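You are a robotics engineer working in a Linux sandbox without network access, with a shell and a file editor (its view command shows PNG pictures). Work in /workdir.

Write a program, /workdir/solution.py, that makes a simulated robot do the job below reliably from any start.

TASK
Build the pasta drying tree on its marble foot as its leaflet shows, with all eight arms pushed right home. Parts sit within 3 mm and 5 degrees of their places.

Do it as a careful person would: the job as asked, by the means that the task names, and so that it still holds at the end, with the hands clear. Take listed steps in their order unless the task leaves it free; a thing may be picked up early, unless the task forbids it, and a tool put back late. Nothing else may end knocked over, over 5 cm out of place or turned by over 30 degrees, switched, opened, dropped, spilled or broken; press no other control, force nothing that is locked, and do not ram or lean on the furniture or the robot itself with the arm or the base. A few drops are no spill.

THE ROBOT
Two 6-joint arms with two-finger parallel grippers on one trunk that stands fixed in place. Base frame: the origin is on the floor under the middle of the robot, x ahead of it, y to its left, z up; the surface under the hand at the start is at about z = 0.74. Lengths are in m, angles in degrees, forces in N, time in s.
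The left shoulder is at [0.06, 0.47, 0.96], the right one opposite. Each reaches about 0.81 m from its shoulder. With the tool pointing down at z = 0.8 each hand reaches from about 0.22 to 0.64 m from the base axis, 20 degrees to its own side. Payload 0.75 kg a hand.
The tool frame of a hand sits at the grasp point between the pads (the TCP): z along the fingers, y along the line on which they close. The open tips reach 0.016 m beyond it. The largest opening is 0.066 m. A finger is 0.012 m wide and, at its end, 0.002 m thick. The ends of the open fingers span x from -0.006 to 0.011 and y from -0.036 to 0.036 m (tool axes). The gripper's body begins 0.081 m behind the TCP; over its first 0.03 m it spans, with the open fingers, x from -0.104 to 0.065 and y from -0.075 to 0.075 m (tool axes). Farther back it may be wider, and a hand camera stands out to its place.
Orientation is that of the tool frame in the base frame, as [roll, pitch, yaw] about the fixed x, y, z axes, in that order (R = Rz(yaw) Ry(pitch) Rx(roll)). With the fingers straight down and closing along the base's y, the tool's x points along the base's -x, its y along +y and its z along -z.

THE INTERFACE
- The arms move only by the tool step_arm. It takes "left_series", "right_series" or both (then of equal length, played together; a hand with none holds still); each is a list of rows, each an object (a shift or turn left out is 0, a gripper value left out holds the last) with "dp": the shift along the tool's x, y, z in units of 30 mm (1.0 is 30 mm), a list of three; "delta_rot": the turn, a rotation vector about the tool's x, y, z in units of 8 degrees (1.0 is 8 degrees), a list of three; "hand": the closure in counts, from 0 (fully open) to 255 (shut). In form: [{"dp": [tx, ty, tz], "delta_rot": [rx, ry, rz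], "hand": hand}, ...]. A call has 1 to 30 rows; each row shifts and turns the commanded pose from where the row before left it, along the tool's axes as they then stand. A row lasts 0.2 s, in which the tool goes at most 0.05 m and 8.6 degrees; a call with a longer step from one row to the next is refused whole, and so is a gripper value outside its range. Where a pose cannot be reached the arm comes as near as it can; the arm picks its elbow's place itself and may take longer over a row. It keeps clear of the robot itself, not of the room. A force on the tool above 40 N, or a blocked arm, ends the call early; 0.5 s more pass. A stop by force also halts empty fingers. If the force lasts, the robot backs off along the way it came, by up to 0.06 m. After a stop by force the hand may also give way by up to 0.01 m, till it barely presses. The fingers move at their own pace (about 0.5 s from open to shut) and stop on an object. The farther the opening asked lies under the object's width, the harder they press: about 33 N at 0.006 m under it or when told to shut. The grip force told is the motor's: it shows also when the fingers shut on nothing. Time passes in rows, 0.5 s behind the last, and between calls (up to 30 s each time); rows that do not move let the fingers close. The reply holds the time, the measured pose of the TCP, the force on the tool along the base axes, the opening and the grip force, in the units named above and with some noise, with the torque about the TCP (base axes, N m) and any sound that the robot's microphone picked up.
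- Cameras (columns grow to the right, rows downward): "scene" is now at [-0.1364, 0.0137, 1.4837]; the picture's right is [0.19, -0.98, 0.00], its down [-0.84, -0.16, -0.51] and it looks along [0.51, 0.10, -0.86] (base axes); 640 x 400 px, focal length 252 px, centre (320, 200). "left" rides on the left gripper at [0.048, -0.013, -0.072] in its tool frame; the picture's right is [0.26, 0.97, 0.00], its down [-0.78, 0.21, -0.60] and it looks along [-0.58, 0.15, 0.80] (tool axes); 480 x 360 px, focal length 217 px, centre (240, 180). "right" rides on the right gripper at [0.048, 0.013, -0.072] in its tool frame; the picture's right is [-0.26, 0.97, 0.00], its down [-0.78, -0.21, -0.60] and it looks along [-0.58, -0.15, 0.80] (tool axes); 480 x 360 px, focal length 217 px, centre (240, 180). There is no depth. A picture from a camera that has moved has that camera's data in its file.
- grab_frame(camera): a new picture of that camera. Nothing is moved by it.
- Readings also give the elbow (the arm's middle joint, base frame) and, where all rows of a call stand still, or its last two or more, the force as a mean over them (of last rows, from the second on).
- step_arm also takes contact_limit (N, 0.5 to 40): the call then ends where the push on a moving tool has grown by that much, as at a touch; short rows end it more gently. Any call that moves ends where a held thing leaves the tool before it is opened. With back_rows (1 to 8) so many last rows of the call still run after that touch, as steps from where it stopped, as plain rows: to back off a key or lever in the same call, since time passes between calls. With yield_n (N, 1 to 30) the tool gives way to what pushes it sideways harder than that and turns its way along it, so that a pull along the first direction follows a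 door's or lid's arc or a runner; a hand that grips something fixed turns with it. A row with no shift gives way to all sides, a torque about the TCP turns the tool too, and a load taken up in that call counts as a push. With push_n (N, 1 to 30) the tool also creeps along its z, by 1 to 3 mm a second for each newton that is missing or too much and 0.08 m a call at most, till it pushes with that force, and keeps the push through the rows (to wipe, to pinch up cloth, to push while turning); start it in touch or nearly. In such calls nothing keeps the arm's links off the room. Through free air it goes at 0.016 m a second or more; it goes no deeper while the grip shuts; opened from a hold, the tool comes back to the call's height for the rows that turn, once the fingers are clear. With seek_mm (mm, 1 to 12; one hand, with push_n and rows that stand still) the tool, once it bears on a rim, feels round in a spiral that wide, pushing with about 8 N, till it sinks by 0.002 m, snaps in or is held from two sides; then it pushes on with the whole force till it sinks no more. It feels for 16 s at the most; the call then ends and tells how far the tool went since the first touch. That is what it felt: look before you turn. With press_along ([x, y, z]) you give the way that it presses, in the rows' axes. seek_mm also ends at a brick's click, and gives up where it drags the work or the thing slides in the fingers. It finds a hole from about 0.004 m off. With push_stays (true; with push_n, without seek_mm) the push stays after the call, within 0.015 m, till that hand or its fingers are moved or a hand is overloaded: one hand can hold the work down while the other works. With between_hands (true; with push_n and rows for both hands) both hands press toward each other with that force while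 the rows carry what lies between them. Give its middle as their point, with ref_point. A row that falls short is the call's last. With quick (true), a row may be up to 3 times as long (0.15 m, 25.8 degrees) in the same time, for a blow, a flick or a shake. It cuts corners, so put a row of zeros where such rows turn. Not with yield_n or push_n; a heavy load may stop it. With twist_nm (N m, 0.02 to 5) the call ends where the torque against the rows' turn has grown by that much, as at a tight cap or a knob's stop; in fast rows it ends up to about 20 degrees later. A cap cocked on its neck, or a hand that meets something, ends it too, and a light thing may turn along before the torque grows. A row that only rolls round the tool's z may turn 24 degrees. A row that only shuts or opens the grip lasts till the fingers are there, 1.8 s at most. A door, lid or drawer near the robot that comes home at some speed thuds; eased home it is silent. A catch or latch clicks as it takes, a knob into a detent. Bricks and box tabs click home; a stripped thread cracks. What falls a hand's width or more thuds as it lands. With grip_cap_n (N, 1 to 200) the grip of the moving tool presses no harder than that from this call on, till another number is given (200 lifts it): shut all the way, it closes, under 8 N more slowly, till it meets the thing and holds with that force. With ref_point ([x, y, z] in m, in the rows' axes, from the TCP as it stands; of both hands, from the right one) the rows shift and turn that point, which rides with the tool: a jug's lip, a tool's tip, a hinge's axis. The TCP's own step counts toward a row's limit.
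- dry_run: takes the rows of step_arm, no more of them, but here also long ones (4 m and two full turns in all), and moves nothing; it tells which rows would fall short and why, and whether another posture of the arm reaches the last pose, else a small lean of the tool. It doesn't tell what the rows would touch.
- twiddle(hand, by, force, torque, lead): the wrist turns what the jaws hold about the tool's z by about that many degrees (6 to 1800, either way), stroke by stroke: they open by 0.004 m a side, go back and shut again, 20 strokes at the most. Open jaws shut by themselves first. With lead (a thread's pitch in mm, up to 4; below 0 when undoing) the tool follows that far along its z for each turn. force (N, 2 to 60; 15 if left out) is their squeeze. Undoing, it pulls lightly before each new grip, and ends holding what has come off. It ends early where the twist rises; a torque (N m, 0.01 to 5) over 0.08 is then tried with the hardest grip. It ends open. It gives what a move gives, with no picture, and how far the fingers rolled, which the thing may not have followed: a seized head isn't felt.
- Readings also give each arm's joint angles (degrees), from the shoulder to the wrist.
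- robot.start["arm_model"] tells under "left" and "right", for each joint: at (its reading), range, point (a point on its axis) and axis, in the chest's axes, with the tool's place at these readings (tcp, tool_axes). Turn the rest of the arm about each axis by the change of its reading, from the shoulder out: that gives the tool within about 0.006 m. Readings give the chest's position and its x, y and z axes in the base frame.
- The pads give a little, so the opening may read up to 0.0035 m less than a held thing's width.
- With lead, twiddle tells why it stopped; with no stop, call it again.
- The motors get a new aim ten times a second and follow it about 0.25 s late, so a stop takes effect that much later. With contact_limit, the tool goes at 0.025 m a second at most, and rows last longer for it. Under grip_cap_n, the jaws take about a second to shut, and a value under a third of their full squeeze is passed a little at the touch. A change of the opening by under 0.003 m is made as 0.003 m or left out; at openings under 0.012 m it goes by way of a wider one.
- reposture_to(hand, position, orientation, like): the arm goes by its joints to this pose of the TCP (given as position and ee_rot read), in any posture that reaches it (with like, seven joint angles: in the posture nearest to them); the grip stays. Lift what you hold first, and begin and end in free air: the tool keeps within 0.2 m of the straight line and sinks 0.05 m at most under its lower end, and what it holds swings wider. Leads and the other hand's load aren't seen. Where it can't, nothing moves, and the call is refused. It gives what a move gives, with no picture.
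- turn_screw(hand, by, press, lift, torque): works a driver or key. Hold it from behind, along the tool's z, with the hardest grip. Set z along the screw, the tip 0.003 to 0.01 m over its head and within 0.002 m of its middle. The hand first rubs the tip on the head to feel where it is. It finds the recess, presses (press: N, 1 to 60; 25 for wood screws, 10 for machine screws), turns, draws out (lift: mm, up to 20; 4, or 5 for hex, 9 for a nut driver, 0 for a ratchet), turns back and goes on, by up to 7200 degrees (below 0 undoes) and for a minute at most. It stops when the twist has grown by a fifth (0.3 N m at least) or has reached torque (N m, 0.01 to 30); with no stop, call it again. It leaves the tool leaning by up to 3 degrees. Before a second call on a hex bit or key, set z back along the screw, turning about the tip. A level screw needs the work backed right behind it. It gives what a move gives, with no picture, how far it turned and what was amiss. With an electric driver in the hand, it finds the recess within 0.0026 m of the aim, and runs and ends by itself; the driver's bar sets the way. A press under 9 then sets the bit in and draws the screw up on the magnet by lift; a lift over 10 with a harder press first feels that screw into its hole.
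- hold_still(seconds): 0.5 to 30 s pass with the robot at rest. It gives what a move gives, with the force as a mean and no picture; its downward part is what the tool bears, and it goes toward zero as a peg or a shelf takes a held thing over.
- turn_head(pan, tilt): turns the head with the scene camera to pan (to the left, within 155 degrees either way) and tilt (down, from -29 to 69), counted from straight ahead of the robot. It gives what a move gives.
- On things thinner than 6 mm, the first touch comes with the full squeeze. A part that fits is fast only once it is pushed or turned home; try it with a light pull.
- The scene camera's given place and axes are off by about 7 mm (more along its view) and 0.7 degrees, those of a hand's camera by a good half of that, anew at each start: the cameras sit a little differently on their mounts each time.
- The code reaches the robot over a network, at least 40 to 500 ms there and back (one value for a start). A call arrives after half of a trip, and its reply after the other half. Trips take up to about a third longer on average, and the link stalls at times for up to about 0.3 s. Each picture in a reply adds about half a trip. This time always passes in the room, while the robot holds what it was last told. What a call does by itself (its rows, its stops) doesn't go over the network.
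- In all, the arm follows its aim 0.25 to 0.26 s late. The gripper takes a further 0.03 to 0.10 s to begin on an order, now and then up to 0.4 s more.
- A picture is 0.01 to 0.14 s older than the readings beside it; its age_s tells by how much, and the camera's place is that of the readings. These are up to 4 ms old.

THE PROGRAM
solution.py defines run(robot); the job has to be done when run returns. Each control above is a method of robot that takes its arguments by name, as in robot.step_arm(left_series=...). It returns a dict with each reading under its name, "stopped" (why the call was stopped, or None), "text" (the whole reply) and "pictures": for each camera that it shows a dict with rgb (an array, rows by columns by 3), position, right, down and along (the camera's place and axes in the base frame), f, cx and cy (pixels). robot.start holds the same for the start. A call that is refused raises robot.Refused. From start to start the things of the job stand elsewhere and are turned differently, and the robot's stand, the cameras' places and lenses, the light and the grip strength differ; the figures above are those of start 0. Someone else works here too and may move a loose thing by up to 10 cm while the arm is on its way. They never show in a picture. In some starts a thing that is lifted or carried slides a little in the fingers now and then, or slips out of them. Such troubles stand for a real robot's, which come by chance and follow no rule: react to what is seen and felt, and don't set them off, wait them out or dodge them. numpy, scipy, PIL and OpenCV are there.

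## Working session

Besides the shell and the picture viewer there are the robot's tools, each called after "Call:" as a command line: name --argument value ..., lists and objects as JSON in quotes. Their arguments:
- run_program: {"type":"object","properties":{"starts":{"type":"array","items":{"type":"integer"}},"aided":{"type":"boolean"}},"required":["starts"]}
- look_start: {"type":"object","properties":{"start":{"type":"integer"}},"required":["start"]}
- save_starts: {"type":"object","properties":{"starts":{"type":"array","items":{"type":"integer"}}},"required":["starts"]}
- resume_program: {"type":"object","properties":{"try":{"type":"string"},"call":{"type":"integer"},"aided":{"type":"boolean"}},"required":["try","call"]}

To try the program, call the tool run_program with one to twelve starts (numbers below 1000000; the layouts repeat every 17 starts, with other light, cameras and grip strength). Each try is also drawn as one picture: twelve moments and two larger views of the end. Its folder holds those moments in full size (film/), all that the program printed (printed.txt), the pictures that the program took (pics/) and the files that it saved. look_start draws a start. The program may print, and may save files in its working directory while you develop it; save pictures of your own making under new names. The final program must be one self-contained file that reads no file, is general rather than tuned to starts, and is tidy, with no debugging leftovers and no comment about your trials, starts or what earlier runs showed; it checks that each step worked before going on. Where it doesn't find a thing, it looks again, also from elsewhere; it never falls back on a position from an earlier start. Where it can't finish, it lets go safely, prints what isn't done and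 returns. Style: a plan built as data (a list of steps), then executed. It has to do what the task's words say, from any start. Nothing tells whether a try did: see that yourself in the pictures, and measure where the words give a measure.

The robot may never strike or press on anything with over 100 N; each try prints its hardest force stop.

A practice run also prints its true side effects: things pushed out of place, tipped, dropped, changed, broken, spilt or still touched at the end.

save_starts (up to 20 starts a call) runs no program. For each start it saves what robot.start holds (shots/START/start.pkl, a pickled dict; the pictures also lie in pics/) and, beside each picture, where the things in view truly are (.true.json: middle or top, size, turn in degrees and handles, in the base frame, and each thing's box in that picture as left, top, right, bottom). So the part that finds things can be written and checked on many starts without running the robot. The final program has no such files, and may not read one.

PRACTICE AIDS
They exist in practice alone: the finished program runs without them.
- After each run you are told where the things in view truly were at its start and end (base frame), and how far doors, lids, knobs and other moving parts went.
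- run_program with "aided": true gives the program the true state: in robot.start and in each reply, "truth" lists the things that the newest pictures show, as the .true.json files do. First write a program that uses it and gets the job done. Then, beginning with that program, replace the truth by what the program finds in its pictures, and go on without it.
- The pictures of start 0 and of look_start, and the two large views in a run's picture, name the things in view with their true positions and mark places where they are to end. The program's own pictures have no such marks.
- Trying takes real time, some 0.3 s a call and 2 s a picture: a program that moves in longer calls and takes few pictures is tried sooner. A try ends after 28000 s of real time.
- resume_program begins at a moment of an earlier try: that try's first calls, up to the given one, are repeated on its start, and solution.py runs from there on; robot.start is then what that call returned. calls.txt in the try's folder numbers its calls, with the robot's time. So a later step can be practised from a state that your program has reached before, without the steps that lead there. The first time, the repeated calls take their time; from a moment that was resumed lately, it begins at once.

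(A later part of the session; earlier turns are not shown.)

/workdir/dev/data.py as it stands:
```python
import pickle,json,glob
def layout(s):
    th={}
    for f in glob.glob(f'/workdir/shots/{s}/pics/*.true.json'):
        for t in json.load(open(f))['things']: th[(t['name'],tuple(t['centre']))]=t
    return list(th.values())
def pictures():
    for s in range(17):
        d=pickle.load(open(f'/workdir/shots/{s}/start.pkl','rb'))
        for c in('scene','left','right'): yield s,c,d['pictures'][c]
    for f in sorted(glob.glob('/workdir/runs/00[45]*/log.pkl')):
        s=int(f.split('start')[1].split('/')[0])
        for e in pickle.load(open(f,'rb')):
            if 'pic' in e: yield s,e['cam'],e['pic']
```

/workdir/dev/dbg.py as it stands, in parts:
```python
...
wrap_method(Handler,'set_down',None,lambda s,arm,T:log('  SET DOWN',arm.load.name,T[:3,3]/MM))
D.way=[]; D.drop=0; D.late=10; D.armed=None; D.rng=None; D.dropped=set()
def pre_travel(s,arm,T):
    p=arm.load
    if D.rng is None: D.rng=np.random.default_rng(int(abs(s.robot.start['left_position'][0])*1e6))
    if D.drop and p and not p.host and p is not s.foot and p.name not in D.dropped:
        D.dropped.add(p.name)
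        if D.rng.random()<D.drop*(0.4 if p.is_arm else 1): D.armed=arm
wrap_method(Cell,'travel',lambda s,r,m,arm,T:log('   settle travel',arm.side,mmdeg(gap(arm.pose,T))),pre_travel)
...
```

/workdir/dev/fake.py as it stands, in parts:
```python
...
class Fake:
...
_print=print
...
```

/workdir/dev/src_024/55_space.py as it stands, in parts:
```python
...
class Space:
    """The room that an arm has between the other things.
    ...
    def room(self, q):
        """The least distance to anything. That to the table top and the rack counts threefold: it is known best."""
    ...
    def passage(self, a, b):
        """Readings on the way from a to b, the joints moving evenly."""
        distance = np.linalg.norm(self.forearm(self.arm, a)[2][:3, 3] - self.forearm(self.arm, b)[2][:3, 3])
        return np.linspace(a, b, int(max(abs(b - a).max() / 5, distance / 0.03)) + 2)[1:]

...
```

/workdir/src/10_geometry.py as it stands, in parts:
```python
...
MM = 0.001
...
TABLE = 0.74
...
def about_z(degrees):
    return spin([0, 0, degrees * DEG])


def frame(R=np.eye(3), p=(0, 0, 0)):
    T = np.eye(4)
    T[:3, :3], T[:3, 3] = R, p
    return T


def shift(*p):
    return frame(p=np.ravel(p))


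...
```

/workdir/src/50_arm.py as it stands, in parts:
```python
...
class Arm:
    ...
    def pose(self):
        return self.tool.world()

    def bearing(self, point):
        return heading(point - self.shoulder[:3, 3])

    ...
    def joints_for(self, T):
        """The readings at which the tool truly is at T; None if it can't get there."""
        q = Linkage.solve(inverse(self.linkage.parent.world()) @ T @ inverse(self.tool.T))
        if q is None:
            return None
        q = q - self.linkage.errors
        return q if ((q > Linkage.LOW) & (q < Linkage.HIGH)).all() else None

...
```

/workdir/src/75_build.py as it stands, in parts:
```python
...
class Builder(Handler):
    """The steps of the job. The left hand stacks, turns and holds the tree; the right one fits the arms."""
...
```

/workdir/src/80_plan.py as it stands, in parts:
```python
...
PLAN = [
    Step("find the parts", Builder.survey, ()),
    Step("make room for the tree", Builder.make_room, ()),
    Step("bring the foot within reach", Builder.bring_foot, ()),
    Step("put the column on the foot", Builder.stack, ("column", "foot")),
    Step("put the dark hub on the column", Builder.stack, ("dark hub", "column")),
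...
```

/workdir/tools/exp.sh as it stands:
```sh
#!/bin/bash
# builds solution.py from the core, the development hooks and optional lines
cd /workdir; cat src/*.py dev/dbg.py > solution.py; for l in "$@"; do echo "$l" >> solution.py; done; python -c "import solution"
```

```bash
cd /workdir; cat > /tmp/t.py <<'EOF'
import sys,copy
sys.argv=sys.argv[:1]
exec(open('/workdir/dev/fake.py').read())
orr=Space.route
def route(s,T,margin):
    r=orr(s,T,margin)
    if r is None and margin<0.01:
        a=s.arm; _print('no route: from',a.pose[:3,3]/MM,a.linkage.read.round(),'room %.0f'%(s.room(a.linkage.read)/MM),'to',T[:3,3]/MM,a.joints_for(T),'room %.0f'%(s.room(a.joints_for(T))/MM))
        end=a.pose if a.load else T; axes=about_z(a.bearing(end[:3,3]))
        for w in ((0, 0, 0.04), (0, 0, 0.1), (0, 0, 0.2), (-0.1, 0, 0.02), (-0.08, 0, 0.15), (-0.15, 0, 0.28),(-0.04, 0.08, 0.03), (-0.04, -0.08, 0.03), (-0.18, 0, 0.05), (-0.2, 0, 0.2),(-.05,0,0),(-.1,0,0),(-.1,0,-.02),(-.1,.1,0),(-.1,-.1,0)):
            q=a.joints_for(shift(axes@w)@end); _print('  ',w,q,'%.0f'%(s.room(q)/MM), q is not None and '%.0f'%(min(map(s.room,s.passage(a.joints_for(end),q)))/MM))
        for o in (0.05,0.12): q=a.joints_for(end@shift(0,0,-o)); _print('  ',o,q,'%.0f'%(s.room(q)/MM))
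    return r
Space.route=route
for S,name,at,yaw in ((2,'finial',(363,199),39),(6,'finial',(520,99),-107),(12,'teal hub',(280,4),-55)):
    LOG=[]; b=Builder(Fake())
    for step in PLAN:
        if step.action is Builder.stack and step.arguments[0]==name:
            b.parts[name].T=frame(about_z(yaw),[at[0]*MM,at[1]*MM,TABLE])
            try: step.action(b,*step.arguments); _print('ok')
            except Trouble as e: _print(e)
            break
        step.action(b,*step.arguments)
EOF
python /tmp/t.py
```

```text
no route: from [ 436.   124.5 1046.6] [-31.  15.  83. -35.  64.  67.] room 23 to [315.2 160.3 814.7] [ -70.    35.1  102.2   47.    70.1 -136. ] room 9
   (0, 0, 0.04) [ -70.    29.9  101.9   45.6   74.  -131.9] -9 -9
   (0, 0, 0.1) [ -70.    23.2   99.4   44.1   80.6 -125.4] 9 -13
   (0, 0, 0.2) [ -70.    15.7   90.3   43.3   92.9 -114.2] 7 -13
   (-0.1, 0, 0.02) [ -75.7   20.9  124.8   46.    66.8 -145.2] -0 -1
   (-0.08, 0, 0.15) [ -74.4    6.4  113.9   42.1   84.9 -126.6] 20 -1
   (-0.15, 0, 0.28) [ -80.   -12.6  109.3   41.3  106.4 -115.6] 40 -5
   (-0.04, 0.08, 0.03) [ -60.3   23.4  116.9   53.3   63.2 -133.8] 13 -6
   (-0.04, -0.08, 0.03) [ -82.1   30.9  102.5   39.6   78.7 -140. ] 10 2
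   (-0.18, 0, 0.05) [ -83.2    6.8  139.3   41.4   69.3 -148.9] 11 5
   (-0.2, 0, 0.2) [ -85.7  -16.9  129.1   37.2   97.5 -129.7] 40 0
   (-0.05, 0, 0) [ -72.5   29.4  114.1   47.3   66.9 -142. ] 4 4
   (-0.1, 0, 0) [ -75.7   24.3  124.8   47.2   64.3 -147.9] -13 -13
   (-0.1, 0, -0.02) [ -75.7   27.8  124.6   48.4   62.1 -150.6] -23 -23
   (-0.1, 0.1, 0) [ -58.5   21.3  131.3   60.6   55.5 -144.9] 37 3
   (-0.1, -0.1, 0) [ -89.3   30.3  112.3   36.7   74.3 -149.6] -29 -29
   0.05 [ -74.4   32.3   98.5   43.3   77.  -133.7] -15
   0.12 [ -80.    30.3   90.6   39.6   87.5 -130.9] 7
the left arm finds no clear way
no route: from [495.7 197.9 880. ] [-24.  26.  95. -31.  43.  66.] room 27 to [488.  119.  832.2] [-40.8  35.3  87.8   7.7  34.4 -13.6] room 3
   (0, 0, 0.04) [-40.8  31.5  86.    6.8  40.1 -12.5] -18 -18
   (0, 0, 0.1) [-40.8  27.   81.2   5.9  49.2 -11.2] -10 -16
   (0, 0, 0.2) [-40.8  23.8  67.    4.9  66.6  -9.5] 13 -17
   (-0.1, 0, 0.02) [-41.3  18.  113.7  10.3  26.  -16.9] -4 -15
   (-0.08, 0, 0.15) [-41.2   9.5  97.8   6.   50.2 -11.5] 36 -19
   (-0.15, 0, 0.28) [-41.6  -6.1  91.8   5.1  71.8  -9.9] 40 -19
   (-0.04, 0.08, 0.03) [-30.5  26.6  96.7  -0.3  33.8   2.5] 24 -6
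   (-0.04, -0.08, 0.03) [-51.4  27.4  95.3  15.   36.4 -29.2] -17 -20
   (-0.18, 0, 0.05) [-41.8   2.  129.8  10.9  26.  -17.9] 40 -18
   (-0.2, 0, 0.2) [-42.  -14.8 115.8   6.   56.5 -11.8] 40 -20
   (-0.05, 0, 0) [-41.   27.7 101.9   9.4  28.  -15.7] -12 -12
   (-0.1, 0, 0) [-41.3  20.6 114.5  11.7  22.6 -18.4] -5 -13
   (-0.1, 0, -0.02) [-41.3  23.4 115.   13.6  19.4 -20.4] -6 -19
   (-0.1, 0.1, 0) [-26.2  22.  112.1  -5.7  23.2  11.6] 40 -1
   (-0.1, -0.1, 0) [-56.1  22.9 110.5  23.9  27.5 -42.8] -24 -24
   0.05 [-41.2  27.5  91.8   7.4  38.3 -13.4] -8
   0.12 [-41.9  17.4  94.7   6.9  45.4 -13.1] 20
the left arm finds no clear way
no route: from [276.5   8.9 802.2] [-67.  32. 101.  13.  24. -22.] room 9 to [ 384.3  -28.7 1048.9] [-63.1  44.   28.2  18.7  91.1 -45.4] room 30
   (0, 0, 0.04) [-66.9  26.8 100.3  10.7  29.7 -19.7] -0 -0
   (0, 0, 0.1) [-66.9  20.9  96.8   8.4  39.  -17. ] 17 0
   (0, 0, 0.2) [-66.9  14.7  85.9   6.5  55.9 -14.2] 40 -0
   (-0.1, 0, 0.02) [-67.5  15.6 125.2  19.7  16.5 -29.9] 6 1
   (-0.08, 0, 0.15) [-67.3   3.2 111.7   8.2  41.8 -17. ] 37 -1
   (-0.15, 0, 0.28) [-67.9 -15.1 106.    6.4  65.6 -14.2] 40 -0
   (-0.04, 0.08, 0.03) [-55.3  23.  109.6   0.7  23.4  -0.5] -13 -13
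   (-0.04, -0.08, 0.03) [-78.6  23.8 108.1  22.3  27.5 -41.2] -15 -15
   (-0.18, 0, 0.05) [-68.3  -0.8 140.9  20.   17.3 -30.8] -1 -1
   (-0.2, 0, 0.2) [-68.6 -22.6 128.    7.7  51.4 -16.9] 40 -0
   (-0.05, 0, 0) [-67.1  25.  114.   17.4  18.1 -27.2] 6 6
   (-0.1, 0, 0) [-67.5  18.8 125.6  25.2  13.  -35.5] -5 -5
   (-0.1, 0, -0.02) [-67.5  22.3 125.8  34.2   9.9 -44.7] -15 -15
   (-0.1, 0.1, 0) [-50.3  20.1 123.2  -9.1  12.8  13.6] 4 -17
   (-0.1, -0.1, 0) [-84.2  21.2 121.3  38.2  20.2 -62.9] -58 -58
   0.05 [-67.5  23.1 105.5  11.7  28.3 -21.3] 2
   0.12 [-68.4  11.9 108.6  10.   36.3 -20. ] 31
the left arm finds no clear way
```

```bash
cd /workdir; sed -i 's/D.drop\*(0.4 if p.is_arm else 1)/D.drop*(D.arms if p.is_arm else 1)/; s/^D.way=\[\]; /D.arms=0.4; D.way=[]; /' dev/dbg.py; tools/exp.sh "MAXFAIL=20" "D.drop=0.1" "D.arms=2" "D.late=8"
```

```text
(no output)
```

Call:
run_program --starts '[212,213,214,215,216,217,218,219,220,221,222,227]' --aided true

```text
start 212: the program ran to its end; ended at 1507 s after 691 calls; force stops 0; side effects: none; picture: runs/038_start212/film.png
truly, at the start (base frame, m): marble foot middle [0.385, -0.126, 0.76], turned -154.0 degrees; tall column middle [0.524, 0.3, 0.812], turned -17.0 degrees; dark hub middle [0.325, 0.267, 0.765], turned 166.0 degrees; short spacer middle [0.514, 0.115, 0.767], turned -25.0 degrees; teal hub middle [0.515, 0.028, 0.765], turned 176.0 degrees; ball finial middle [0.509, 0.225, 0.766], turned -60.0 degrees; drying arm middle [0.318, -0.359, 0.761], turned 0.0 degrees; drying arm middle [0.353, -0.36, 0.761], turned 0.0 degrees; drying arm middle [0.388, -0.361, 0.761], turned 0.0 degrees; drying arm middle [0.423, -0.361, 0.761], turned 0.0 degrees; drying arm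 middle [0.458, -0.362, 0.761], turned 0.0 degrees; drying arm middle [0.493, -0.363, 0.761], turned 0.0 degrees; drying arm middle [0.528, -0.363, 0.761], turned 0.0 degrees; drying arm middle [0.563, -0.364, 0.761], turned 0.0 degrees; arm rest middle [0.44, -0.362, 0.75], turned -91.0 degrees; leaflet middle [0.701, 0.16, 0.873], turned 90.0 degrees
truly, at the end (base frame, m): marble foot middle [0.367, -0.042, 0.76], turned -50.0 degrees; tall column middle [0.367, -0.042, 0.838], turned -50.0 degrees; dark hub middle [0.367, -0.042, 0.921], turned -49.0 degrees; short spacer middle [0.367, -0.042, 0.959], turned 41.0 degrees; teal hub middle [0.367, -0.042, 0.997], turned -139.0 degrees; ball finial middle [0.367, -0.043, 1.034], turned -139.0 degrees; drying arm middle [0.448, -0.046, 0.919], turned 91.0 degrees; drying arm middle [0.371, 0.04, 0.919], turned 177.0 degrees; drying arm middle [0.286, -0.038, 0.919], turned -4.0 degrees; drying arm middle [0.362, -0.124, 0.919], turned 86.0 degrees; drying arm middle [0.419, -0.105, 0.995], turned 130.0 degrees; drying arm middle [0.428, 0.011, 0.995], turned -139.0 degrees; drying arm middle [0.313, 0.019, 0.995], turned -49.0 degrees; drying arm middle [0.304, -0.094, 0.995], turned 40.0 degrees; arm rest middle [0.437, -0.362, 0.75], turned -92.0 degrees
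[58] trouble (make room for the tree): the teal hub was let fall
[110] trouble (bring the foot within reach): the foot slipped in the left hand
[206] trouble (push arm 1 of 4 home in the dark hub): the arm 8 was let fall
[272] trouble (push arm 2 of 4 home in the dark hub): the arm 7 was let fall
[691] calls 691 pics 158 cpu 121

start 213: the program ran to its end; ended at 1637 s after 679 calls; force stops 0; side effects: none; picture: runs/038_start213/film.png
truly, at the start (base frame, m): marble foot middle [0.528, -0.201, 0.76], turned 156.0 degrees; tall column middle [0.541, -0.041, 0.812], turned -84.0 degrees; dark hub middle [0.578, 0.095, 0.765], turned -117.0 degrees; short spacer middle [0.43, 0.268, 0.767], turned -32.0 degrees; teal hub middle [0.46, 0.118, 0.765], turned -74.0 degrees; drying arm middle [0.365, -0.41, 0.761], turned 0.0 degrees; drying arm middle [0.4, -0.411, 0.761], turned 0.0 degrees; drying arm middle [0.435, -0.412, 0.761], turned 0.0 degrees; drying arm middle [0.47, -0.413, 0.761], turned 0.0 degrees; drying arm middle [0.505, -0.414, 0.761], turned 0.0 degrees; drying arm middle [0.54, -0.416, 0.761], turned 0.0 degrees; drying arm middle [0.575, -0.417, 0.761], turned 0.0 degrees; drying arm middle [0.61, -0.418, 0.761], turned 0.0 degrees; arm rest middle [0.488, -0.414, 0.75], turned -92.0 degrees
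truly, at the end (base frame, m): marble foot middle [0.428, 0.003, 0.76], turned -41.0 degrees; tall column middle [0.428, 0.003, 0.838], turned 139.0 degrees; dark hub middle [0.428, 0.003, 0.921], turned 49.0 degrees; short spacer middle [0.428, 0.003, 0.959], turned 138.0 degrees; teal hub middle [0.428, 0.003, 0.997], turned 47.0 degrees; ball finial middle [0.428, 0.003, 1.034], turned 47.0 degrees; drying arm middle [0.509, 0.01, 0.919], turned -176.0 degrees; drying arm middle [0.42, 0.085, 0.919], turned -176.0 degrees; drying arm middle [0.346, -0.004, 0.919], turned 4.0 degrees; drying arm middle [0.435, -0.079, 0.919], turned 94.0 degrees; drying arm middle [0.486, -0.054, 0.995], turned 136.0 degrees; drying arm middle [0.483, 0.062, 0.995], turned -133.0 degrees; drying arm middle [0.368, 0.058, 0.995], turned -43.0 degrees; drying arm middle [0.372, -0.056, 0.995], turned 47.0 degrees; arm rest middle [0.486, -0.414, 0.75], turned -92.0 degrees
[71] trouble (bring the foot within reach): the foot slipped in the right hand
[90] trouble (bring the foot within reach): the foot was not seen where it should be
[226] trouble (push arm 2 of 4 home in the dark hub): the arm 7 was let fall
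[437] trouble (push arm 1 of 4 home in the teal hub): the arm 4 was let fall
[610] trouble (push arm 4 of 4 home in the teal hub): the arm 3 does not go into its fit
[679] calls 679 pics 155 cpu 101

start 214: the program ran to its end; ended at 750 s after 300 calls; force stops 0; side effects: none; picture: runs/038_start214/film.png
truly, at the start (base frame, m): marble foot middle [0.592, 0.084, 0.76], turned 7.0 degrees; tall column middle [0.539, 0.215, 0.812], turned -3.0 degrees; dark hub middle [0.43, 0.099, 0.765], turned -98.0 degrees; short spacer middle [0.591, 0.31, 0.767], turned -44.0 degrees; teal hub middle [0.686, 0.382, 0.765], turned 150.0 degrees; ball finial middle [0.488, 0.406, 0.766], turned 172.0 degrees; drying arm middle [0.457, -0.254, 0.761], turned 0.0 degrees; drying arm middle [0.491, -0.262, 0.761], turned 0.0 degrees; drying arm middle [0.525, -0.269, 0.761], turned 0.0 degrees; drying arm middle [0.559, -0.276, 0.761], turned 0.0 degrees; drying arm middle [0.594, -0.283, 0.761], turned 0.0 degrees; drying arm middle [0.628, -0.29, 0.761], turned 0.0 degrees; drying arm middle [0.662, -0.297, 0.761], turned 0.0 degrees; drying arm middle [0.696, -0.304, 0.761], turned 0.0 degrees; arm rest middle [0.577, -0.279, 0.75], turned -102.0 degrees
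truly, at the end (base frame, m): marble foot middle [0.461, 0.132, 0.746], turned -52.0 degrees; tall column middle [0.539, 0.215, 0.812], turned -3.0 degrees; dark hub middle [0.433, 0.3, 0.765], turned -180.0 degrees; short spacer middle [0.591, 0.31, 0.767], turned -44.0 degrees; teal hub middle [0.686, 0.382, 0.765], turned 150.0 degrees; ball finial middle [0.488, 0.406, 0.766], turned 172.0 degrees; drying arm middle [0.457, -0.254, 0.761], turned 0.0 degrees; drying arm middle [0.491, -0.262, 0.761], turned 0.0 degrees; drying arm middle [0.525, -0.269, 0.761], turned 0.0 degrees; drying arm middle [0.559, -0.276, 0.761], turned 0.0 degrees; drying arm middle [0.594, -0.283, 0.761], turned 0.0 degrees; drying arm middle [0.628, -0.29, 0.761], turned 0.0 degrees; drying arm middle [0.662, -0.297, 0.761], turned 0.0 degrees; drying arm middle [0.696, -0.304, 0.761], turned 0.0 degrees
[48] trouble (bring the foot within reach): the foot was not seen where it should be
[75] trouble (bring the foot within reach): the foot is not to be found
[103] trouble (bring the foot within reach): the foot is not to be found
[131] trouble (bring the foot within reach): the foot is not to be found
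[159] trouble (bring the foot within reach): the foot is not to be found
[187] trouble (bring the foot within reach): the foot is not to be found
[215] trouble (bring the foot within reach): the foot is not to be found
[243] trouble (bring the foot within reach): the foot is not to be found
[271] trouble (bring the foot within reach): the foot is not to be found
[299] trouble (bring the foot within reach): the foot is not to be found
[300] not done: bring the foot within reach
[300] calls 300 pics 132 cpu 109

start 215: the program ran to its end; ended at 1699 s after 755 calls; force stops 0; side effects: none; picture: runs/038_start215/film.png
truly, at the start (base frame, m): marble foot middle [0.411, -0.083, 0.76], turned -102.0 degrees; tall column middle [0.493, 0.049, 0.812], turned 121.0 degrees; dark hub middle [0.562, 0.122, 0.765], turned 3.0 degrees; short spacer middle [0.4, 0.31, 0.767], turned 59.0 degrees; teal hub middle [0.374, 0.121, 0.765], turned -41.0 degrees; ball finial middle [0.44, 0.23, 0.766], turned -104.0 degrees; drying arm middle [0.314, -0.283, 0.761], turned 0.0 degrees; drying arm middle [0.349, -0.283, 0.761], turned 0.0 degrees; drying arm middle [0.384, -0.282, 0.761], turned 0.0 degrees; drying arm middle [0.419, -0.281, 0.761], turned 0.0 degrees; drying arm middle [0.454, -0.281, 0.761], turned 0.0 degrees; drying arm middle [0.489, -0.28, 0.761], turned 0.0 degrees; drying arm middle [0.524, -0.279, 0.761], turned 0.0 degrees; drying arm middle [0.559, -0.279, 0.761], turned 0.0 degrees; arm rest middle [0.437, -0.281, 0.75], turned -89.0 degrees
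truly, at the end (base frame, m): marble foot middle [0.417, -0.008, 0.76], turned 45.0 degrees; tall column middle [0.417, -0.008, 0.838], turned -45.0 degrees; dark hub middle [0.417, -0.008, 0.921], turned 135.0 degrees; short spacer middle [0.418, -0.008, 0.959], turned 135.0 degrees; teal hub middle [0.418, -0.008, 0.997], turned 134.0 degrees; ball finial middle [0.418, -0.008, 1.034], turned -46.0 degrees; drying arm middle [0.499, -0.006, 0.919], turned -88.0 degrees; drying arm middle [0.416, 0.074, 0.919], turned -89.0 degrees; drying arm middle [0.336, -0.01, 0.919], turned -84.0 degrees; drying arm middle [0.419, -0.089, 0.919], turned 91.0 degrees; drying arm middle [0.473, -0.067, 0.995], turned 134.0 degrees; drying arm middle [0.476, 0.048, 0.995], turned -136.0 degrees; drying arm middle [0.362, 0.052, 0.995], turned -46.0 degrees; drying arm middle [0.358, -0.063, 0.995], turned 44.0 degrees
[50] trouble (bring the foot within reach): the foot was not seen where it should be
[163] trouble (push arm 1 of 4 home in the dark hub): the arm 1 slipped in the right hand
[198] trouble (push arm 1 of 4 home in the dark hub): the arm 1 does not go into its fit
[219] trouble (push arm 1 of 4 home in the dark hub): the arm 1 does not go into its fit
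[234] trouble (push arm 1 of 4 home in the dark hub): the arm 1 does not go into its fit
[252] trouble (push arm 1 of 4 home in the dark hub): the arm 1 does not go into its fit
[755] calls 755 pics 169 cpu 119

start 216: the program ran to its end; ended at 1659 s after 715 calls; force stops 0; side effects: none; picture: runs/038_start216/film.png
truly, at the start (base frame, m): marble foot middle [0.461, -0.119, 0.76], turned -67.0 degrees; tall column middle [0.403, 0.245, 0.812], turned 57.0 degrees; dark hub middle [0.336, 0.034, 0.765], turned -96.0 degrees; short spacer middle [0.313, 0.147, 0.767], turned 9.0 degrees; teal hub middle [0.31, -0.142, 0.765], turned -15.0 degrees; ball finial middle [0.452, 0.102, 0.766], turned -171.0 degrees; drying arm middle [0.282, -0.427, 0.761], turned 0.0 degrees; drying arm middle [0.314, -0.414, 0.761], turned 0.0 degrees; drying arm middle [0.346, -0.4, 0.761], turned 0.0 degrees; drying arm middle [0.379, -0.387, 0.761], turned 0.0 degrees; drying arm middle [0.411, -0.374, 0.761], turned 0.0 degrees; drying arm middle [0.443, -0.36, 0.761], turned 0.0 degrees; drying arm middle [0.476, -0.347, 0.761], turned 0.0 degrees; drying arm middle [0.508, -0.334, 0.761], turned 0.0 degrees; arm rest middle [0.395, -0.38, 0.75], turned -68.0 degrees; leaflet middle [0.701, 0.11, 0.873], turned 90.0 degrees
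truly, at the end (base frame, m): marble foot middle [0.397, -0.028, 0.76], turned 42.0 degrees; tall column middle [0.397, -0.028, 0.838], turned 42.0 degrees; dark hub middle [0.396, -0.028, 0.921], turned -47.0 degrees; short spacer middle [0.396, -0.028, 0.959], turned 42.0 degrees; teal hub middle [0.396, -0.028, 0.997], turned -138.0 degrees; ball finial middle [0.396, -0.028, 1.034], turned -49.0 degrees; drying arm middle [0.478, -0.029, 0.919], turned 178.0 degrees; drying arm middle [0.398, 0.053, 0.919], turned -92.0 degrees; drying arm middle [0.315, -0.027, 0.919], turned -2.0 degrees; drying arm middle [0.395, -0.109, 0.919], turned 180.0 degrees; drying arm middle [0.45, -0.09, 0.995], turned 45.0 degrees; drying arm middle [0.457, 0.025, 0.995], turned -53.0 degrees; drying arm middle [0.343, 0.033, 0.995], turned 37.0 degrees; drying arm middle [0.335, -0.081, 0.995], turned 41.0 degrees; arm rest middle [0.394, -0.381, 0.75], turned -68.0 degrees
[51] trouble (make room for the tree): the spacer was not seen where it should be
[105] trouble (make room for the tree): the finial was let fall
[418] trouble (push arm 4 of 4 home in the dark hub): the arm 5 was let fall
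[715] calls 715 pics 172 cpu 120

start 217: the program ran to its end; ended at 1267 s after 642 calls; force stops 0; side effects: none; picture: runs/038_start217/film.png
truly, at the start (base frame, m): marble foot middle [0.442, 0.049, 0.76], turned 16.0 degrees; tall column middle [0.532, 0.43, 0.812], turned 176.0 degrees; dark hub middle [0.411, 0.479, 0.765], turned 130.0 degrees; short spacer middle [0.576, 0.068, 0.767], turned 90.0 degrees; teal hub middle [0.438, 0.326, 0.765], turned 13.0 degrees; ball finial middle [0.429, 0.197, 0.766], turned 49.0 degrees; drying arm middle [0.348, -0.18, 0.761], turned 0.0 degrees; drying arm middle [0.382, -0.186, 0.761], turned 0.0 degrees; drying arm middle [0.417, -0.191, 0.761], turned 0.0 degrees; drying arm middle [0.451, -0.197, 0.761], turned 0.0 degrees; drying arm middle [0.486, -0.202, 0.761], turned 0.0 degrees; drying arm middle [0.52, -0.208, 0.761], turned 0.0 degrees; drying arm middle [0.555, -0.213, 0.761], turned 0.0 degrees; drying arm middle [0.589, -0.219, 0.761], turned 0.0 degrees; arm rest middle [0.468, -0.2, 0.75], turned -99.0 degrees; leaflet middle [0.738, -0.123, 0.873], turned -89.0 degrees
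truly, at the end (base frame, m): marble foot middle [0.442, 0.049, 0.76], turned 146.0 degrees; tall column middle [0.442, 0.049, 0.838], turned -34.0 degrees; dark hub middle [0.442, 0.049, 0.921], turned -125.0 degrees; short spacer middle [0.442, 0.049, 0.959], turned 144.0 degrees; teal hub middle [0.442, 0.049, 0.997], turned 144.0 degrees; ball finial middle [0.442, 0.049, 1.034], turned 145.0 degrees; drying arm middle [0.522, 0.066, 0.919], turned -169.0 degrees; drying arm middle [0.425, 0.13, 0.919], turned -168.0 degrees; drying arm middle [0.362, 0.032, 0.919], turned 11.0 degrees; drying arm middle [0.458, -0.031, 0.919], turned 101.0 degrees; drying arm middle [0.508, 0.001, 0.995], turned 144.0 degrees; drying arm middle [0.49, 0.115, 0.995], turned -126.0 degrees; drying arm middle [0.376, 0.096, 0.995], turned -125.0 degrees; drying arm middle [0.394, -0.017, 0.995], turned 54.0 degrees
[26] trouble (make room for the tree): the spacer was not seen where it should be
[193] trouble (push arm 2 of 4 home in the dark hub): the arm 8 was let fall
[521] trouble (push arm 3 of 4 home in the teal hub): the arm 1 was let fall
[642] calls 642 pics 142 cpu 100

start 218: the program ran to its end; ended at 2992 s after 992 calls; force stops 0; side effects: pt arm on the floor; picture: runs/038_start218/film.png
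truly, at the start (base frame, m): marble foot middle [0.543, 0.048, 0.76], turned -77.0 degrees; tall column middle [0.46, 0.29, 0.812], turned -79.0 degrees; dark hub middle [0.576, 0.351, 0.765], turned 170.0 degrees; short spacer middle [0.594, 0.256, 0.767], turned -32.0 degrees; teal hub middle [0.478, 0.194, 0.765], turned 51.0 degrees; ball finial middle [0.371, 0.295, 0.766], turned 179.0 degrees; drying arm middle [0.392, -0.176, 0.761], turned 0.0 degrees; drying arm middle [0.424, -0.19, 0.761], turned 0.0 degrees; drying arm middle [0.456, -0.204, 0.761], turned 0.0 degrees; drying arm middle [0.488, -0.218, 0.761], turned 0.0 degrees; drying arm middle [0.52, -0.232, 0.761], turned 0.0 degrees; drying arm middle [0.552, -0.246, 0.761], turned 0.0 degrees; drying arm middle [0.584, -0.26, 0.761], turned 0.0 degrees; drying arm middle [0.616, -0.274, 0.761], turned 0.0 degrees; arm rest middle [0.504, -0.225, 0.75], turned -114.0 degrees
truly, at the end (base frame, m): marble foot middle [0.5, 0.071, 0.76], turned 63.0 degrees; tall column middle [0.5, 0.071, 0.838], turned 62.0 degrees; dark hub middle [0.5, 0.071, 0.921], turned -30.0 degrees; short spacer middle [0.5, 0.071, 0.959], turned -121.0 degrees; teal hub middle [0.5, 0.071, 0.997], turned -31.0 degrees; ball finial middle [0.371, 0.295, 0.766], turned 179.0 degrees; drying arm middle [0.415, -0.157, 0.005], turned 174.0 degrees; drying arm middle [0.543, 0.14, 0.995], turned -122.0 degrees; drying arm middle [0.477, 0.15, 0.919], turned -159.0 degrees; drying arm middle [0.431, 0.115, 0.995], turned -32.0 degrees; drying arm middle [0.578, 0.094, 0.919], turned -164.0 degrees; drying arm middle [0.422, 0.047, 0.919], turned 16.0 degrees; drying arm middle [0.523, -0.007, 0.919], turned 107.0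 degrees; drying arm middle [0.569, 0.028, 0.995], turned 155.0 degrees
[83] trouble (make room for the tree): the teal hub slipped in the left hand
[204] trouble (push arm 1 of 4 home in the dark hub): the arm 2 was let fall
[398] trouble (push arm 4 of 4 home in the dark hub): the right arm can't reach a pose
[406] trouble (push arm 4 of 4 home in the dark hub): the arm 2 lay awkwardly in the hand
[604] trouble (push arm 2 of 4 home in the teal hub): the arm 7 does not go into its fit
[717] trouble (push arm 4 of 4 home in the teal hub): the arm 8 is not to be found
[747] trouble (push arm 4 of 4 home in the teal hub): the arm 8 is not to be found
[777] trouble (push arm 4 of 4 home in the teal hub): the arm 8 is not to be found
[807] trouble (push arm 4 of 4 home in the teal hub): the arm 8 is not to be found
[837] trouble (push arm 4 of 4 home in the teal hub): the arm 8 is not to be found
[867] trouble (push arm 4 of 4 home in the teal hub): the arm 8 is not to be found
[897] trouble (push arm 4 of 4 home in the teal hub): the arm 8 is not to be found
[927] trouble (push arm 4 of 4 home in the teal hub): the arm 8 is not to be found
[957] trouble (push arm 4 of 4 home in the teal hub): the arm 8 is not to be found
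[987] trouble (push arm 4 of 4 home in the teal hub): the arm 8 is not to be found
[992] not done: push arm 4 of 4 home in the teal hub
[992] calls 992 pics 336 cpu 1019

start 219: the program ran to its end; ended at 2140 s after 857 calls; force stops 4, the hardest at 40 N; side effects: none; picture: runs/038_start219/film.png
truly, at the start (base frame, m): marble foot middle [0.479, -0.098, 0.76], turned -124.0 degrees; tall column middle [0.558, 0.173, 0.812], turned 100.0 degrees; dark hub middle [0.391, 0.33, 0.765], turned 35.0 degrees; short spacer middle [0.615, 0.067, 0.767], turned 138.0 degrees; teal hub middle [0.535, 0.061, 0.765], turned 120.0 degrees; ball finial middle [0.384, 0.221, 0.766], turned -92.0 degrees; drying arm middle [0.361, -0.363, 0.761], turned 0.0 degrees; drying arm middle [0.395, -0.357, 0.761], turned 0.0 degrees; drying arm middle [0.43, -0.351, 0.761], turned 0.0 degrees; drying arm middle [0.464, -0.344, 0.761], turned 0.0 degrees; drying arm middle [0.498, -0.338, 0.761], turned 0.0 degrees; drying arm middle [0.533, -0.332, 0.761], turned 0.0 degrees; drying arm middle [0.567, -0.325, 0.761], turned 0.0 degrees; drying arm middle [0.602, -0.319, 0.761], turned 0.0 degrees; arm rest middle [0.481, -0.341, 0.75], turned -79.0 degrees; leaflet middle [0.756, -0.273, 0.873], turned -89.0 degrees
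truly, at the end (base frame, m): marble foot middle [0.421, -0.042, 0.76], turned -57.0 degrees; tall column middle [0.42, -0.042, 0.838], turned 123.0 degrees; dark hub middle [0.42, -0.042, 0.921], turned 33.0 degrees; short spacer middle [0.42, -0.042, 0.959], turned -56.0 degrees; teal hub middle [0.42, -0.042, 0.997], turned -54.0 degrees; ball finial middle [0.384, 0.221, 0.766], turned -92.0 degrees; drying arm middle [0.436, 0.04, 0.919], turned -10.0 degrees; drying arm middle [0.339, -0.027, 0.919], turned -11.0 degrees; drying arm middle [0.406, -0.124, 0.919], turned 79.0 degrees; drying arm middle [0.469, -0.107, 0.995], turned 42.0 degrees; drying arm middle [0.489, 0.006, 0.995], turned 124.0 degrees; drying arm middle [0.374, 0.026, 0.995], turned -55.0 degrees; drying arm middle [0.354, -0.092, 0.995], turned 36.0 degrees
[118] trouble (put the dark hub on the column): the dark hub is turned another way
[217] trouble (push arm 2 of 4 home in the dark hub): the arm 7 was let fall
[266] trouble (push arm 2 of 4 home in the dark hub): the arm 7 does not go into its fit
[285] trouble (push arm 2 of 4 home in the dark hub): the arm 7 does not go into its fit
[302] trouble (push arm 2 of 4 home in the dark hub): the arm 7 does not go into its fit
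[315] trouble (push arm 2 of 4 home in the dark hub): the arm 7 does not go into its fit
[528] trouble (push arm 1 of 4 home in the teal hub): the arm 4 was let fall
[587] trouble (push arm 2 of 4 home in the teal hub): the arm 2 was let fall
[698] trouble (push arm 4 of 4 home in the teal hub): the right arm was stopped
[702] trouble (push arm 4 of 4 home in the teal hub): the right arm was stopped
[738] trouble (push arm 4 of 4 home in the teal hub): the arm 1 does not go into its fit
[741] trouble (push arm 4 of 4 home in the teal hub): the arm 1 slipped in the right hand
[749] trouble (push arm 4 of 4 home in the teal hub): the right arm was stopped
[771] trouble (push arm 4 of 4 home in the teal hub): the right arm was held up on its way
[782] trouble (push arm 4 of 4 home in the teal hub): the arm 1 was not seen where it should be
[803] trouble (push arm 4 of 4 home in the teal hub): the right arm was held up on its way
[816] trouble (push arm 4 of 4 home in the teal hub): the teal hub slipped in the left hand
[823] trouble (push arm 4 of 4 home in the teal hub): the teal hub was not seen where it should be
[825] trouble (put the teal hub on the spacer): the left arm was held up on its way
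[856] trouble (put the teal hub on the spacer): the teal hub is not to be found
[857] not done: put the teal hub on the spacer
[857] calls 857 pics 224 cpu 386

start 220: the program ran to its end; ended at 1367 s after 625 calls; force stops 1, the hardest at 40 N; side effects: none; picture: runs/038_start220/film.png
truly, at the start (base frame, m): marble foot middle [0.446, 0.03, 0.76], turned 91.0 degrees; tall column middle [0.539, 0.313, 0.812], turned -162.0 degrees; dark hub middle [0.423, 0.214, 0.765], turned 167.0 degrees; short spacer middle [0.338, 0.171, 0.767], turned 78.0 degrees; teal hub middle [0.538, 0.204, 0.765], turned 109.0 degrees; ball finial middle [0.425, 0.326, 0.766], turned 158.0 degrees; drying arm middle [0.324, -0.3, 0.761], turned 0.0 degrees; drying arm middle [0.359, -0.297, 0.761], turned 0.0 degrees; drying arm middle [0.394, -0.294, 0.761], turned 0.0 degrees; drying arm middle [0.429, -0.291, 0.761], turned 0.0 degrees; drying arm middle [0.464, -0.288, 0.761], turned 0.0 degrees; drying arm middle [0.499, -0.285, 0.761], turned 0.0 degrees; drying arm middle [0.533, -0.282, 0.761], turned 0.0 degrees; drying arm middle [0.568, -0.279, 0.761], turned 0.0 degrees; arm rest middle [0.446, -0.29, 0.75], turned -85.0 degrees; leaflet middle [0.701, 0.21, 0.873], turned 90.0 degrees
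truly, at the end (base frame, m): marble foot middle [0.425, 0.027, 0.76], turned -127.0 degrees; tall column middle [0.425, 0.027, 0.838], turned -128.0 degrees; dark hub middle [0.425, 0.027, 0.921], turned -127.0 degrees; short spacer middle [0.425, 0.027, 0.959], turned 142.0 degrees; teal hub middle [0.425, 0.027, 0.997], turned -128.0 degrees; ball finial middle [0.425, 0.027, 1.034], turned 52.0 degrees; drying arm middle [0.505, 0.04, 0.919], turned -171.0 degrees; drying arm middle [0.411, 0.107, 0.919], turned -81.0 degrees; drying arm middle [0.344, 0.013, 0.919], turned 9.0 degrees; drying arm middle [0.438, -0.054, 0.919], turned 10.0 degrees; drying arm middle [0.489, -0.023, 0.995], turned 142.0 degrees; drying arm middle [0.475, 0.09, 0.995], turned -128.0 degrees; drying arm middle [0.361, 0.077, 0.995], turned -38.0 degrees; drying arm middle [0.374, -0.037, 0.995], turned -37.0 degrees
[24] trouble (make room for the tree): the spacer was not seen where it should be
[278] trouble (push arm 4 of 4 home in the dark hub): the arm 3 was let fall
[354] trouble (put the teal hub on the spacer): the left arm was stopped
[541] trouble (push arm 4 of 4 home in the teal hub): the arm 2 was let fall
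[607] trouble (put the finial on the teal hub): the finial does not go into its fit
[625] calls 625 pics 143 cpu 89

start 221: the program ran to its end; ended at 1327 s after 606 calls; force stops 0; side effects: none; picture: runs/038_start221/film.png
truly, at the start (base frame, m): marble foot middle [0.434, 0.022, 0.76], turned -101.0 degrees; tall column middle [0.329, 0.437, 0.812], turned -178.0 degrees; dark hub middle [0.468, 0.426, 0.765], turned -21.0 degrees; short spacer middle [0.449, 0.294, 0.767], turned -170.0 degrees; teal hub middle [0.396, 0.191, 0.765], turned -13.0 degrees; ball finial middle [0.563, 0.343, 0.766], turned -154.0 degrees; drying arm middle [0.291, -0.246, 0.761], turned 180.0 degrees; drying arm middle [0.325, -0.239, 0.761], turned 180.0 degrees; drying arm middle [0.36, -0.232, 0.761], turned 180.0 degrees; drying arm middle [0.394, -0.226, 0.761], turned 180.0 degrees; drying arm middle [0.429, -0.219, 0.761], turned 180.0 degrees; drying arm middle [0.463, -0.212, 0.761], turned 180.0 degrees; drying arm middle [0.497, -0.206, 0.761], turned 180.0 degrees; drying arm middle [0.532, -0.199, 0.761], turned 180.0 degrees; arm rest middle [0.411, -0.222, 0.75], turned -79.0 degrees; leaflet middle [0.699, -0.17, 0.873], turned -90.0 degrees
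truly, at the end (base frame, m): marble foot middle [0.422, 0.029, 0.76], turned 51.0 degrees; tall column middle [0.422, 0.029, 0.838], turned 51.0 degrees; dark hub middle [0.422, 0.029, 0.921], turned -130.0 degrees; short spacer middle [0.422, 0.029, 0.959], turned -131.0 degrees; teal hub middle [0.422, 0.029, 0.997], turned 139.0 degrees; ball finial middle [0.423, 0.029, 1.034], turned 139.0 degrees; drying arm middle [0.504, 0.038, 0.919], turned -174.0 degrees; drying arm middle [0.413, 0.11, 0.919], turned -177.0 degrees; drying arm middle [0.341, 0.02, 0.919], turned 6.0 degrees; drying arm middle [0.432, -0.052, 0.919], turned 96.0 degrees; drying arm middle [0.483, -0.026, 0.995], turned 138.0 degrees; drying arm middle [0.477, 0.089, 0.995], turned -132.0 degrees; drying arm middle [0.363, 0.084, 0.995], turned -42.0 degrees; drying arm middle [0.367, -0.031, 0.995], turned 48.0 degrees
[186] trouble (push arm 2 of 4 home in the dark hub): the arm 5 was let fall
[247] trouble (push arm 3 of 4 home in the dark hub): the arm 4 was let fall
[489] trouble (push arm 3 of 4 home in the teal hub): the arm 2 was let fall
[606] calls 606 pics 139 cpu 92

start 222: the program ran to its end; ended at 1358 s after 659 calls; force stops 0; side effects: none; picture: runs/038_start222/film.png
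truly, at the start (base frame, m): marble foot middle [0.497, -0.041, 0.76], turned -116.0 degrees; tall column middle [0.452, 0.168, 0.812], turned 16.0 degrees; dark hub middle [0.373, 0.223, 0.765], turned 135.0 degrees; short spacer middle [0.511, 0.27, 0.767], turned -82.0 degrees; teal hub middle [0.346, -0.082, 0.765], turned 19.0 degrees; ball finial middle [0.452, 0.345, 0.766], turned 19.0 degrees; drying arm middle [0.364, -0.307, 0.761], turned 0.0 degrees; drying arm middle [0.398, -0.302, 0.761], turned 0.0 degrees; drying arm middle [0.433, -0.297, 0.761], turned 0.0 degrees; drying arm middle [0.467, -0.292, 0.761], turned 0.0 degrees; drying arm middle [0.502, -0.286, 0.761], turned 0.0 degrees; drying arm middle [0.537, -0.281, 0.761], turned 0.0 degrees; drying arm middle [0.571, -0.276, 0.761], turned 0.0 degrees; drying arm middle [0.606, -0.271, 0.761], turned 0.0 degrees; arm rest middle [0.485, -0.289, 0.75], turned -82.0 degrees; leaflet middle [0.749, -0.22, 0.873], turned -90.0 degrees
truly, at the end (base frame, m): marble foot middle [0.416, -0.006, 0.76], turned -42.0 degrees; tall column middle [0.416, -0.006, 0.838], turned 138.0 degrees; dark hub middle [0.416, -0.006, 0.921], turned -43.0 degrees; short spacer middle [0.416, -0.006, 0.959], turned -43.0 degrees; teal hub middle [0.416, -0.006, 0.997], turned 47.0 degrees; ball finial middle [0.416, -0.006, 1.034], turned 47.0 degrees; drying arm middle [0.499, 0.0, 0.919], turned -177.0 degrees; drying arm middle [0.411, 0.076, 0.919], turned -87.0 degrees; drying arm middle [0.335, -0.011, 0.919], turned 3.0 degrees; drying arm middle [0.422, -0.087, 0.919], turned -177.0 degrees; drying arm middle [0.477, -0.061, 0.995], turned 138.0 degrees; drying arm middle [0.47, 0.055, 0.995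], turned -132.0 degrees; drying arm middle [0.357, 0.051, 0.995], turned -43.0 degrees; drying arm middle [0.361, -0.066, 0.995], turned 133.0 degrees
[96] trouble (put the dark hub on the column): the dark hub is turned another way
[290] trouble (push arm 4 of 4 home in the dark hub): the arm 4 was let fall
[333] trouble (put the spacer on the dark hub): the spacer was not seen where it should be
[535] trouble (push arm 3 of 4 home in the teal hub): the arm 5 is not quite home
[582] trouble (push arm 4 of 4 home in the teal hub): the arm 2 was let fall
[659] calls 659 pics 146 cpu 101

start 227: the program ran to its end; ended at 1227 s after 583 calls; force stops 0; side effects: none; picture: runs/038_start227/film.png
truly, at the start (base frame, m): marble foot middle [0.385, 0.021, 0.76], turned -90.0 degrees; tall column middle [0.459, 0.196, 0.812], turned -146.0 degrees; dark hub middle [0.533, -0.007, 0.765], turned 164.0 degrees; short spacer middle [0.436, 0.314, 0.767], turned 58.0 degrees; teal hub middle [0.53, 0.114, 0.765], turned -104.0 degrees; ball finial middle [0.543, 0.317, 0.766], turned 117.0 degrees; drying arm middle [0.284, -0.232, 0.761], turned 0.0 degrees; drying arm middle [0.319, -0.234, 0.761], turned 0.0 degrees; drying arm middle [0.354, -0.236, 0.761], turned 0.0 degrees; drying arm middle [0.389, -0.237, 0.761], turned 0.0 degrees; drying arm middle [0.424, -0.239, 0.761], turned 0.0 degrees; drying arm middle [0.459, -0.24, 0.761], turned 0.0 degrees; drying arm middle [0.494, -0.242, 0.761], turned 0.0 degrees; drying arm middle [0.529, -0.243, 0.761], turned 0.0 degrees; arm rest middle [0.406, -0.238, 0.75], turned -93.0 degrees; leaflet middle [0.694, -0.177, 0.873], turned -89.0 degrees
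truly, at the end (base frame, m): marble foot middle [0.394, 0.026, 0.76], turned 58.0 degrees; tall column middle [0.394, 0.026, 0.838], turned -123.0 degrees; dark hub middle [0.394, 0.026, 0.921], turned -34.0 degrees; short spacer middle [0.394, 0.026, 0.959], turned -126.0 degrees; teal hub middle [0.394, 0.026, 0.997], turned 53.0 degrees; ball finial middle [0.394, 0.026, 1.034], turned 54.0 degrees; drying arm middle [0.473, 0.043, 0.919], turned -169.0 degrees; drying arm middle [0.376, 0.106, 0.919], turned -79.0 degrees; drying arm middle [0.314, 0.009, 0.919], turned 11.0 degrees; drying arm middle [0.41, -0.054, 0.919], turned 101.0 degrees; drying arm middle [0.459, -0.023, 0.995], turned 144.0 degrees; drying arm middle [0.442, 0.092, 0.995], turned -126.0 degrees; drying arm middle [0.328, 0.074, 0.995], turned -37.0 degrees; drying arm middle [0.344, -0.038, 0.995], turned -34.0 degrees
[506] trouble (push arm 4 of 4 home in the teal hub): the arm 8 was let fall
[583] calls 583 pics 129 cpu 82
```

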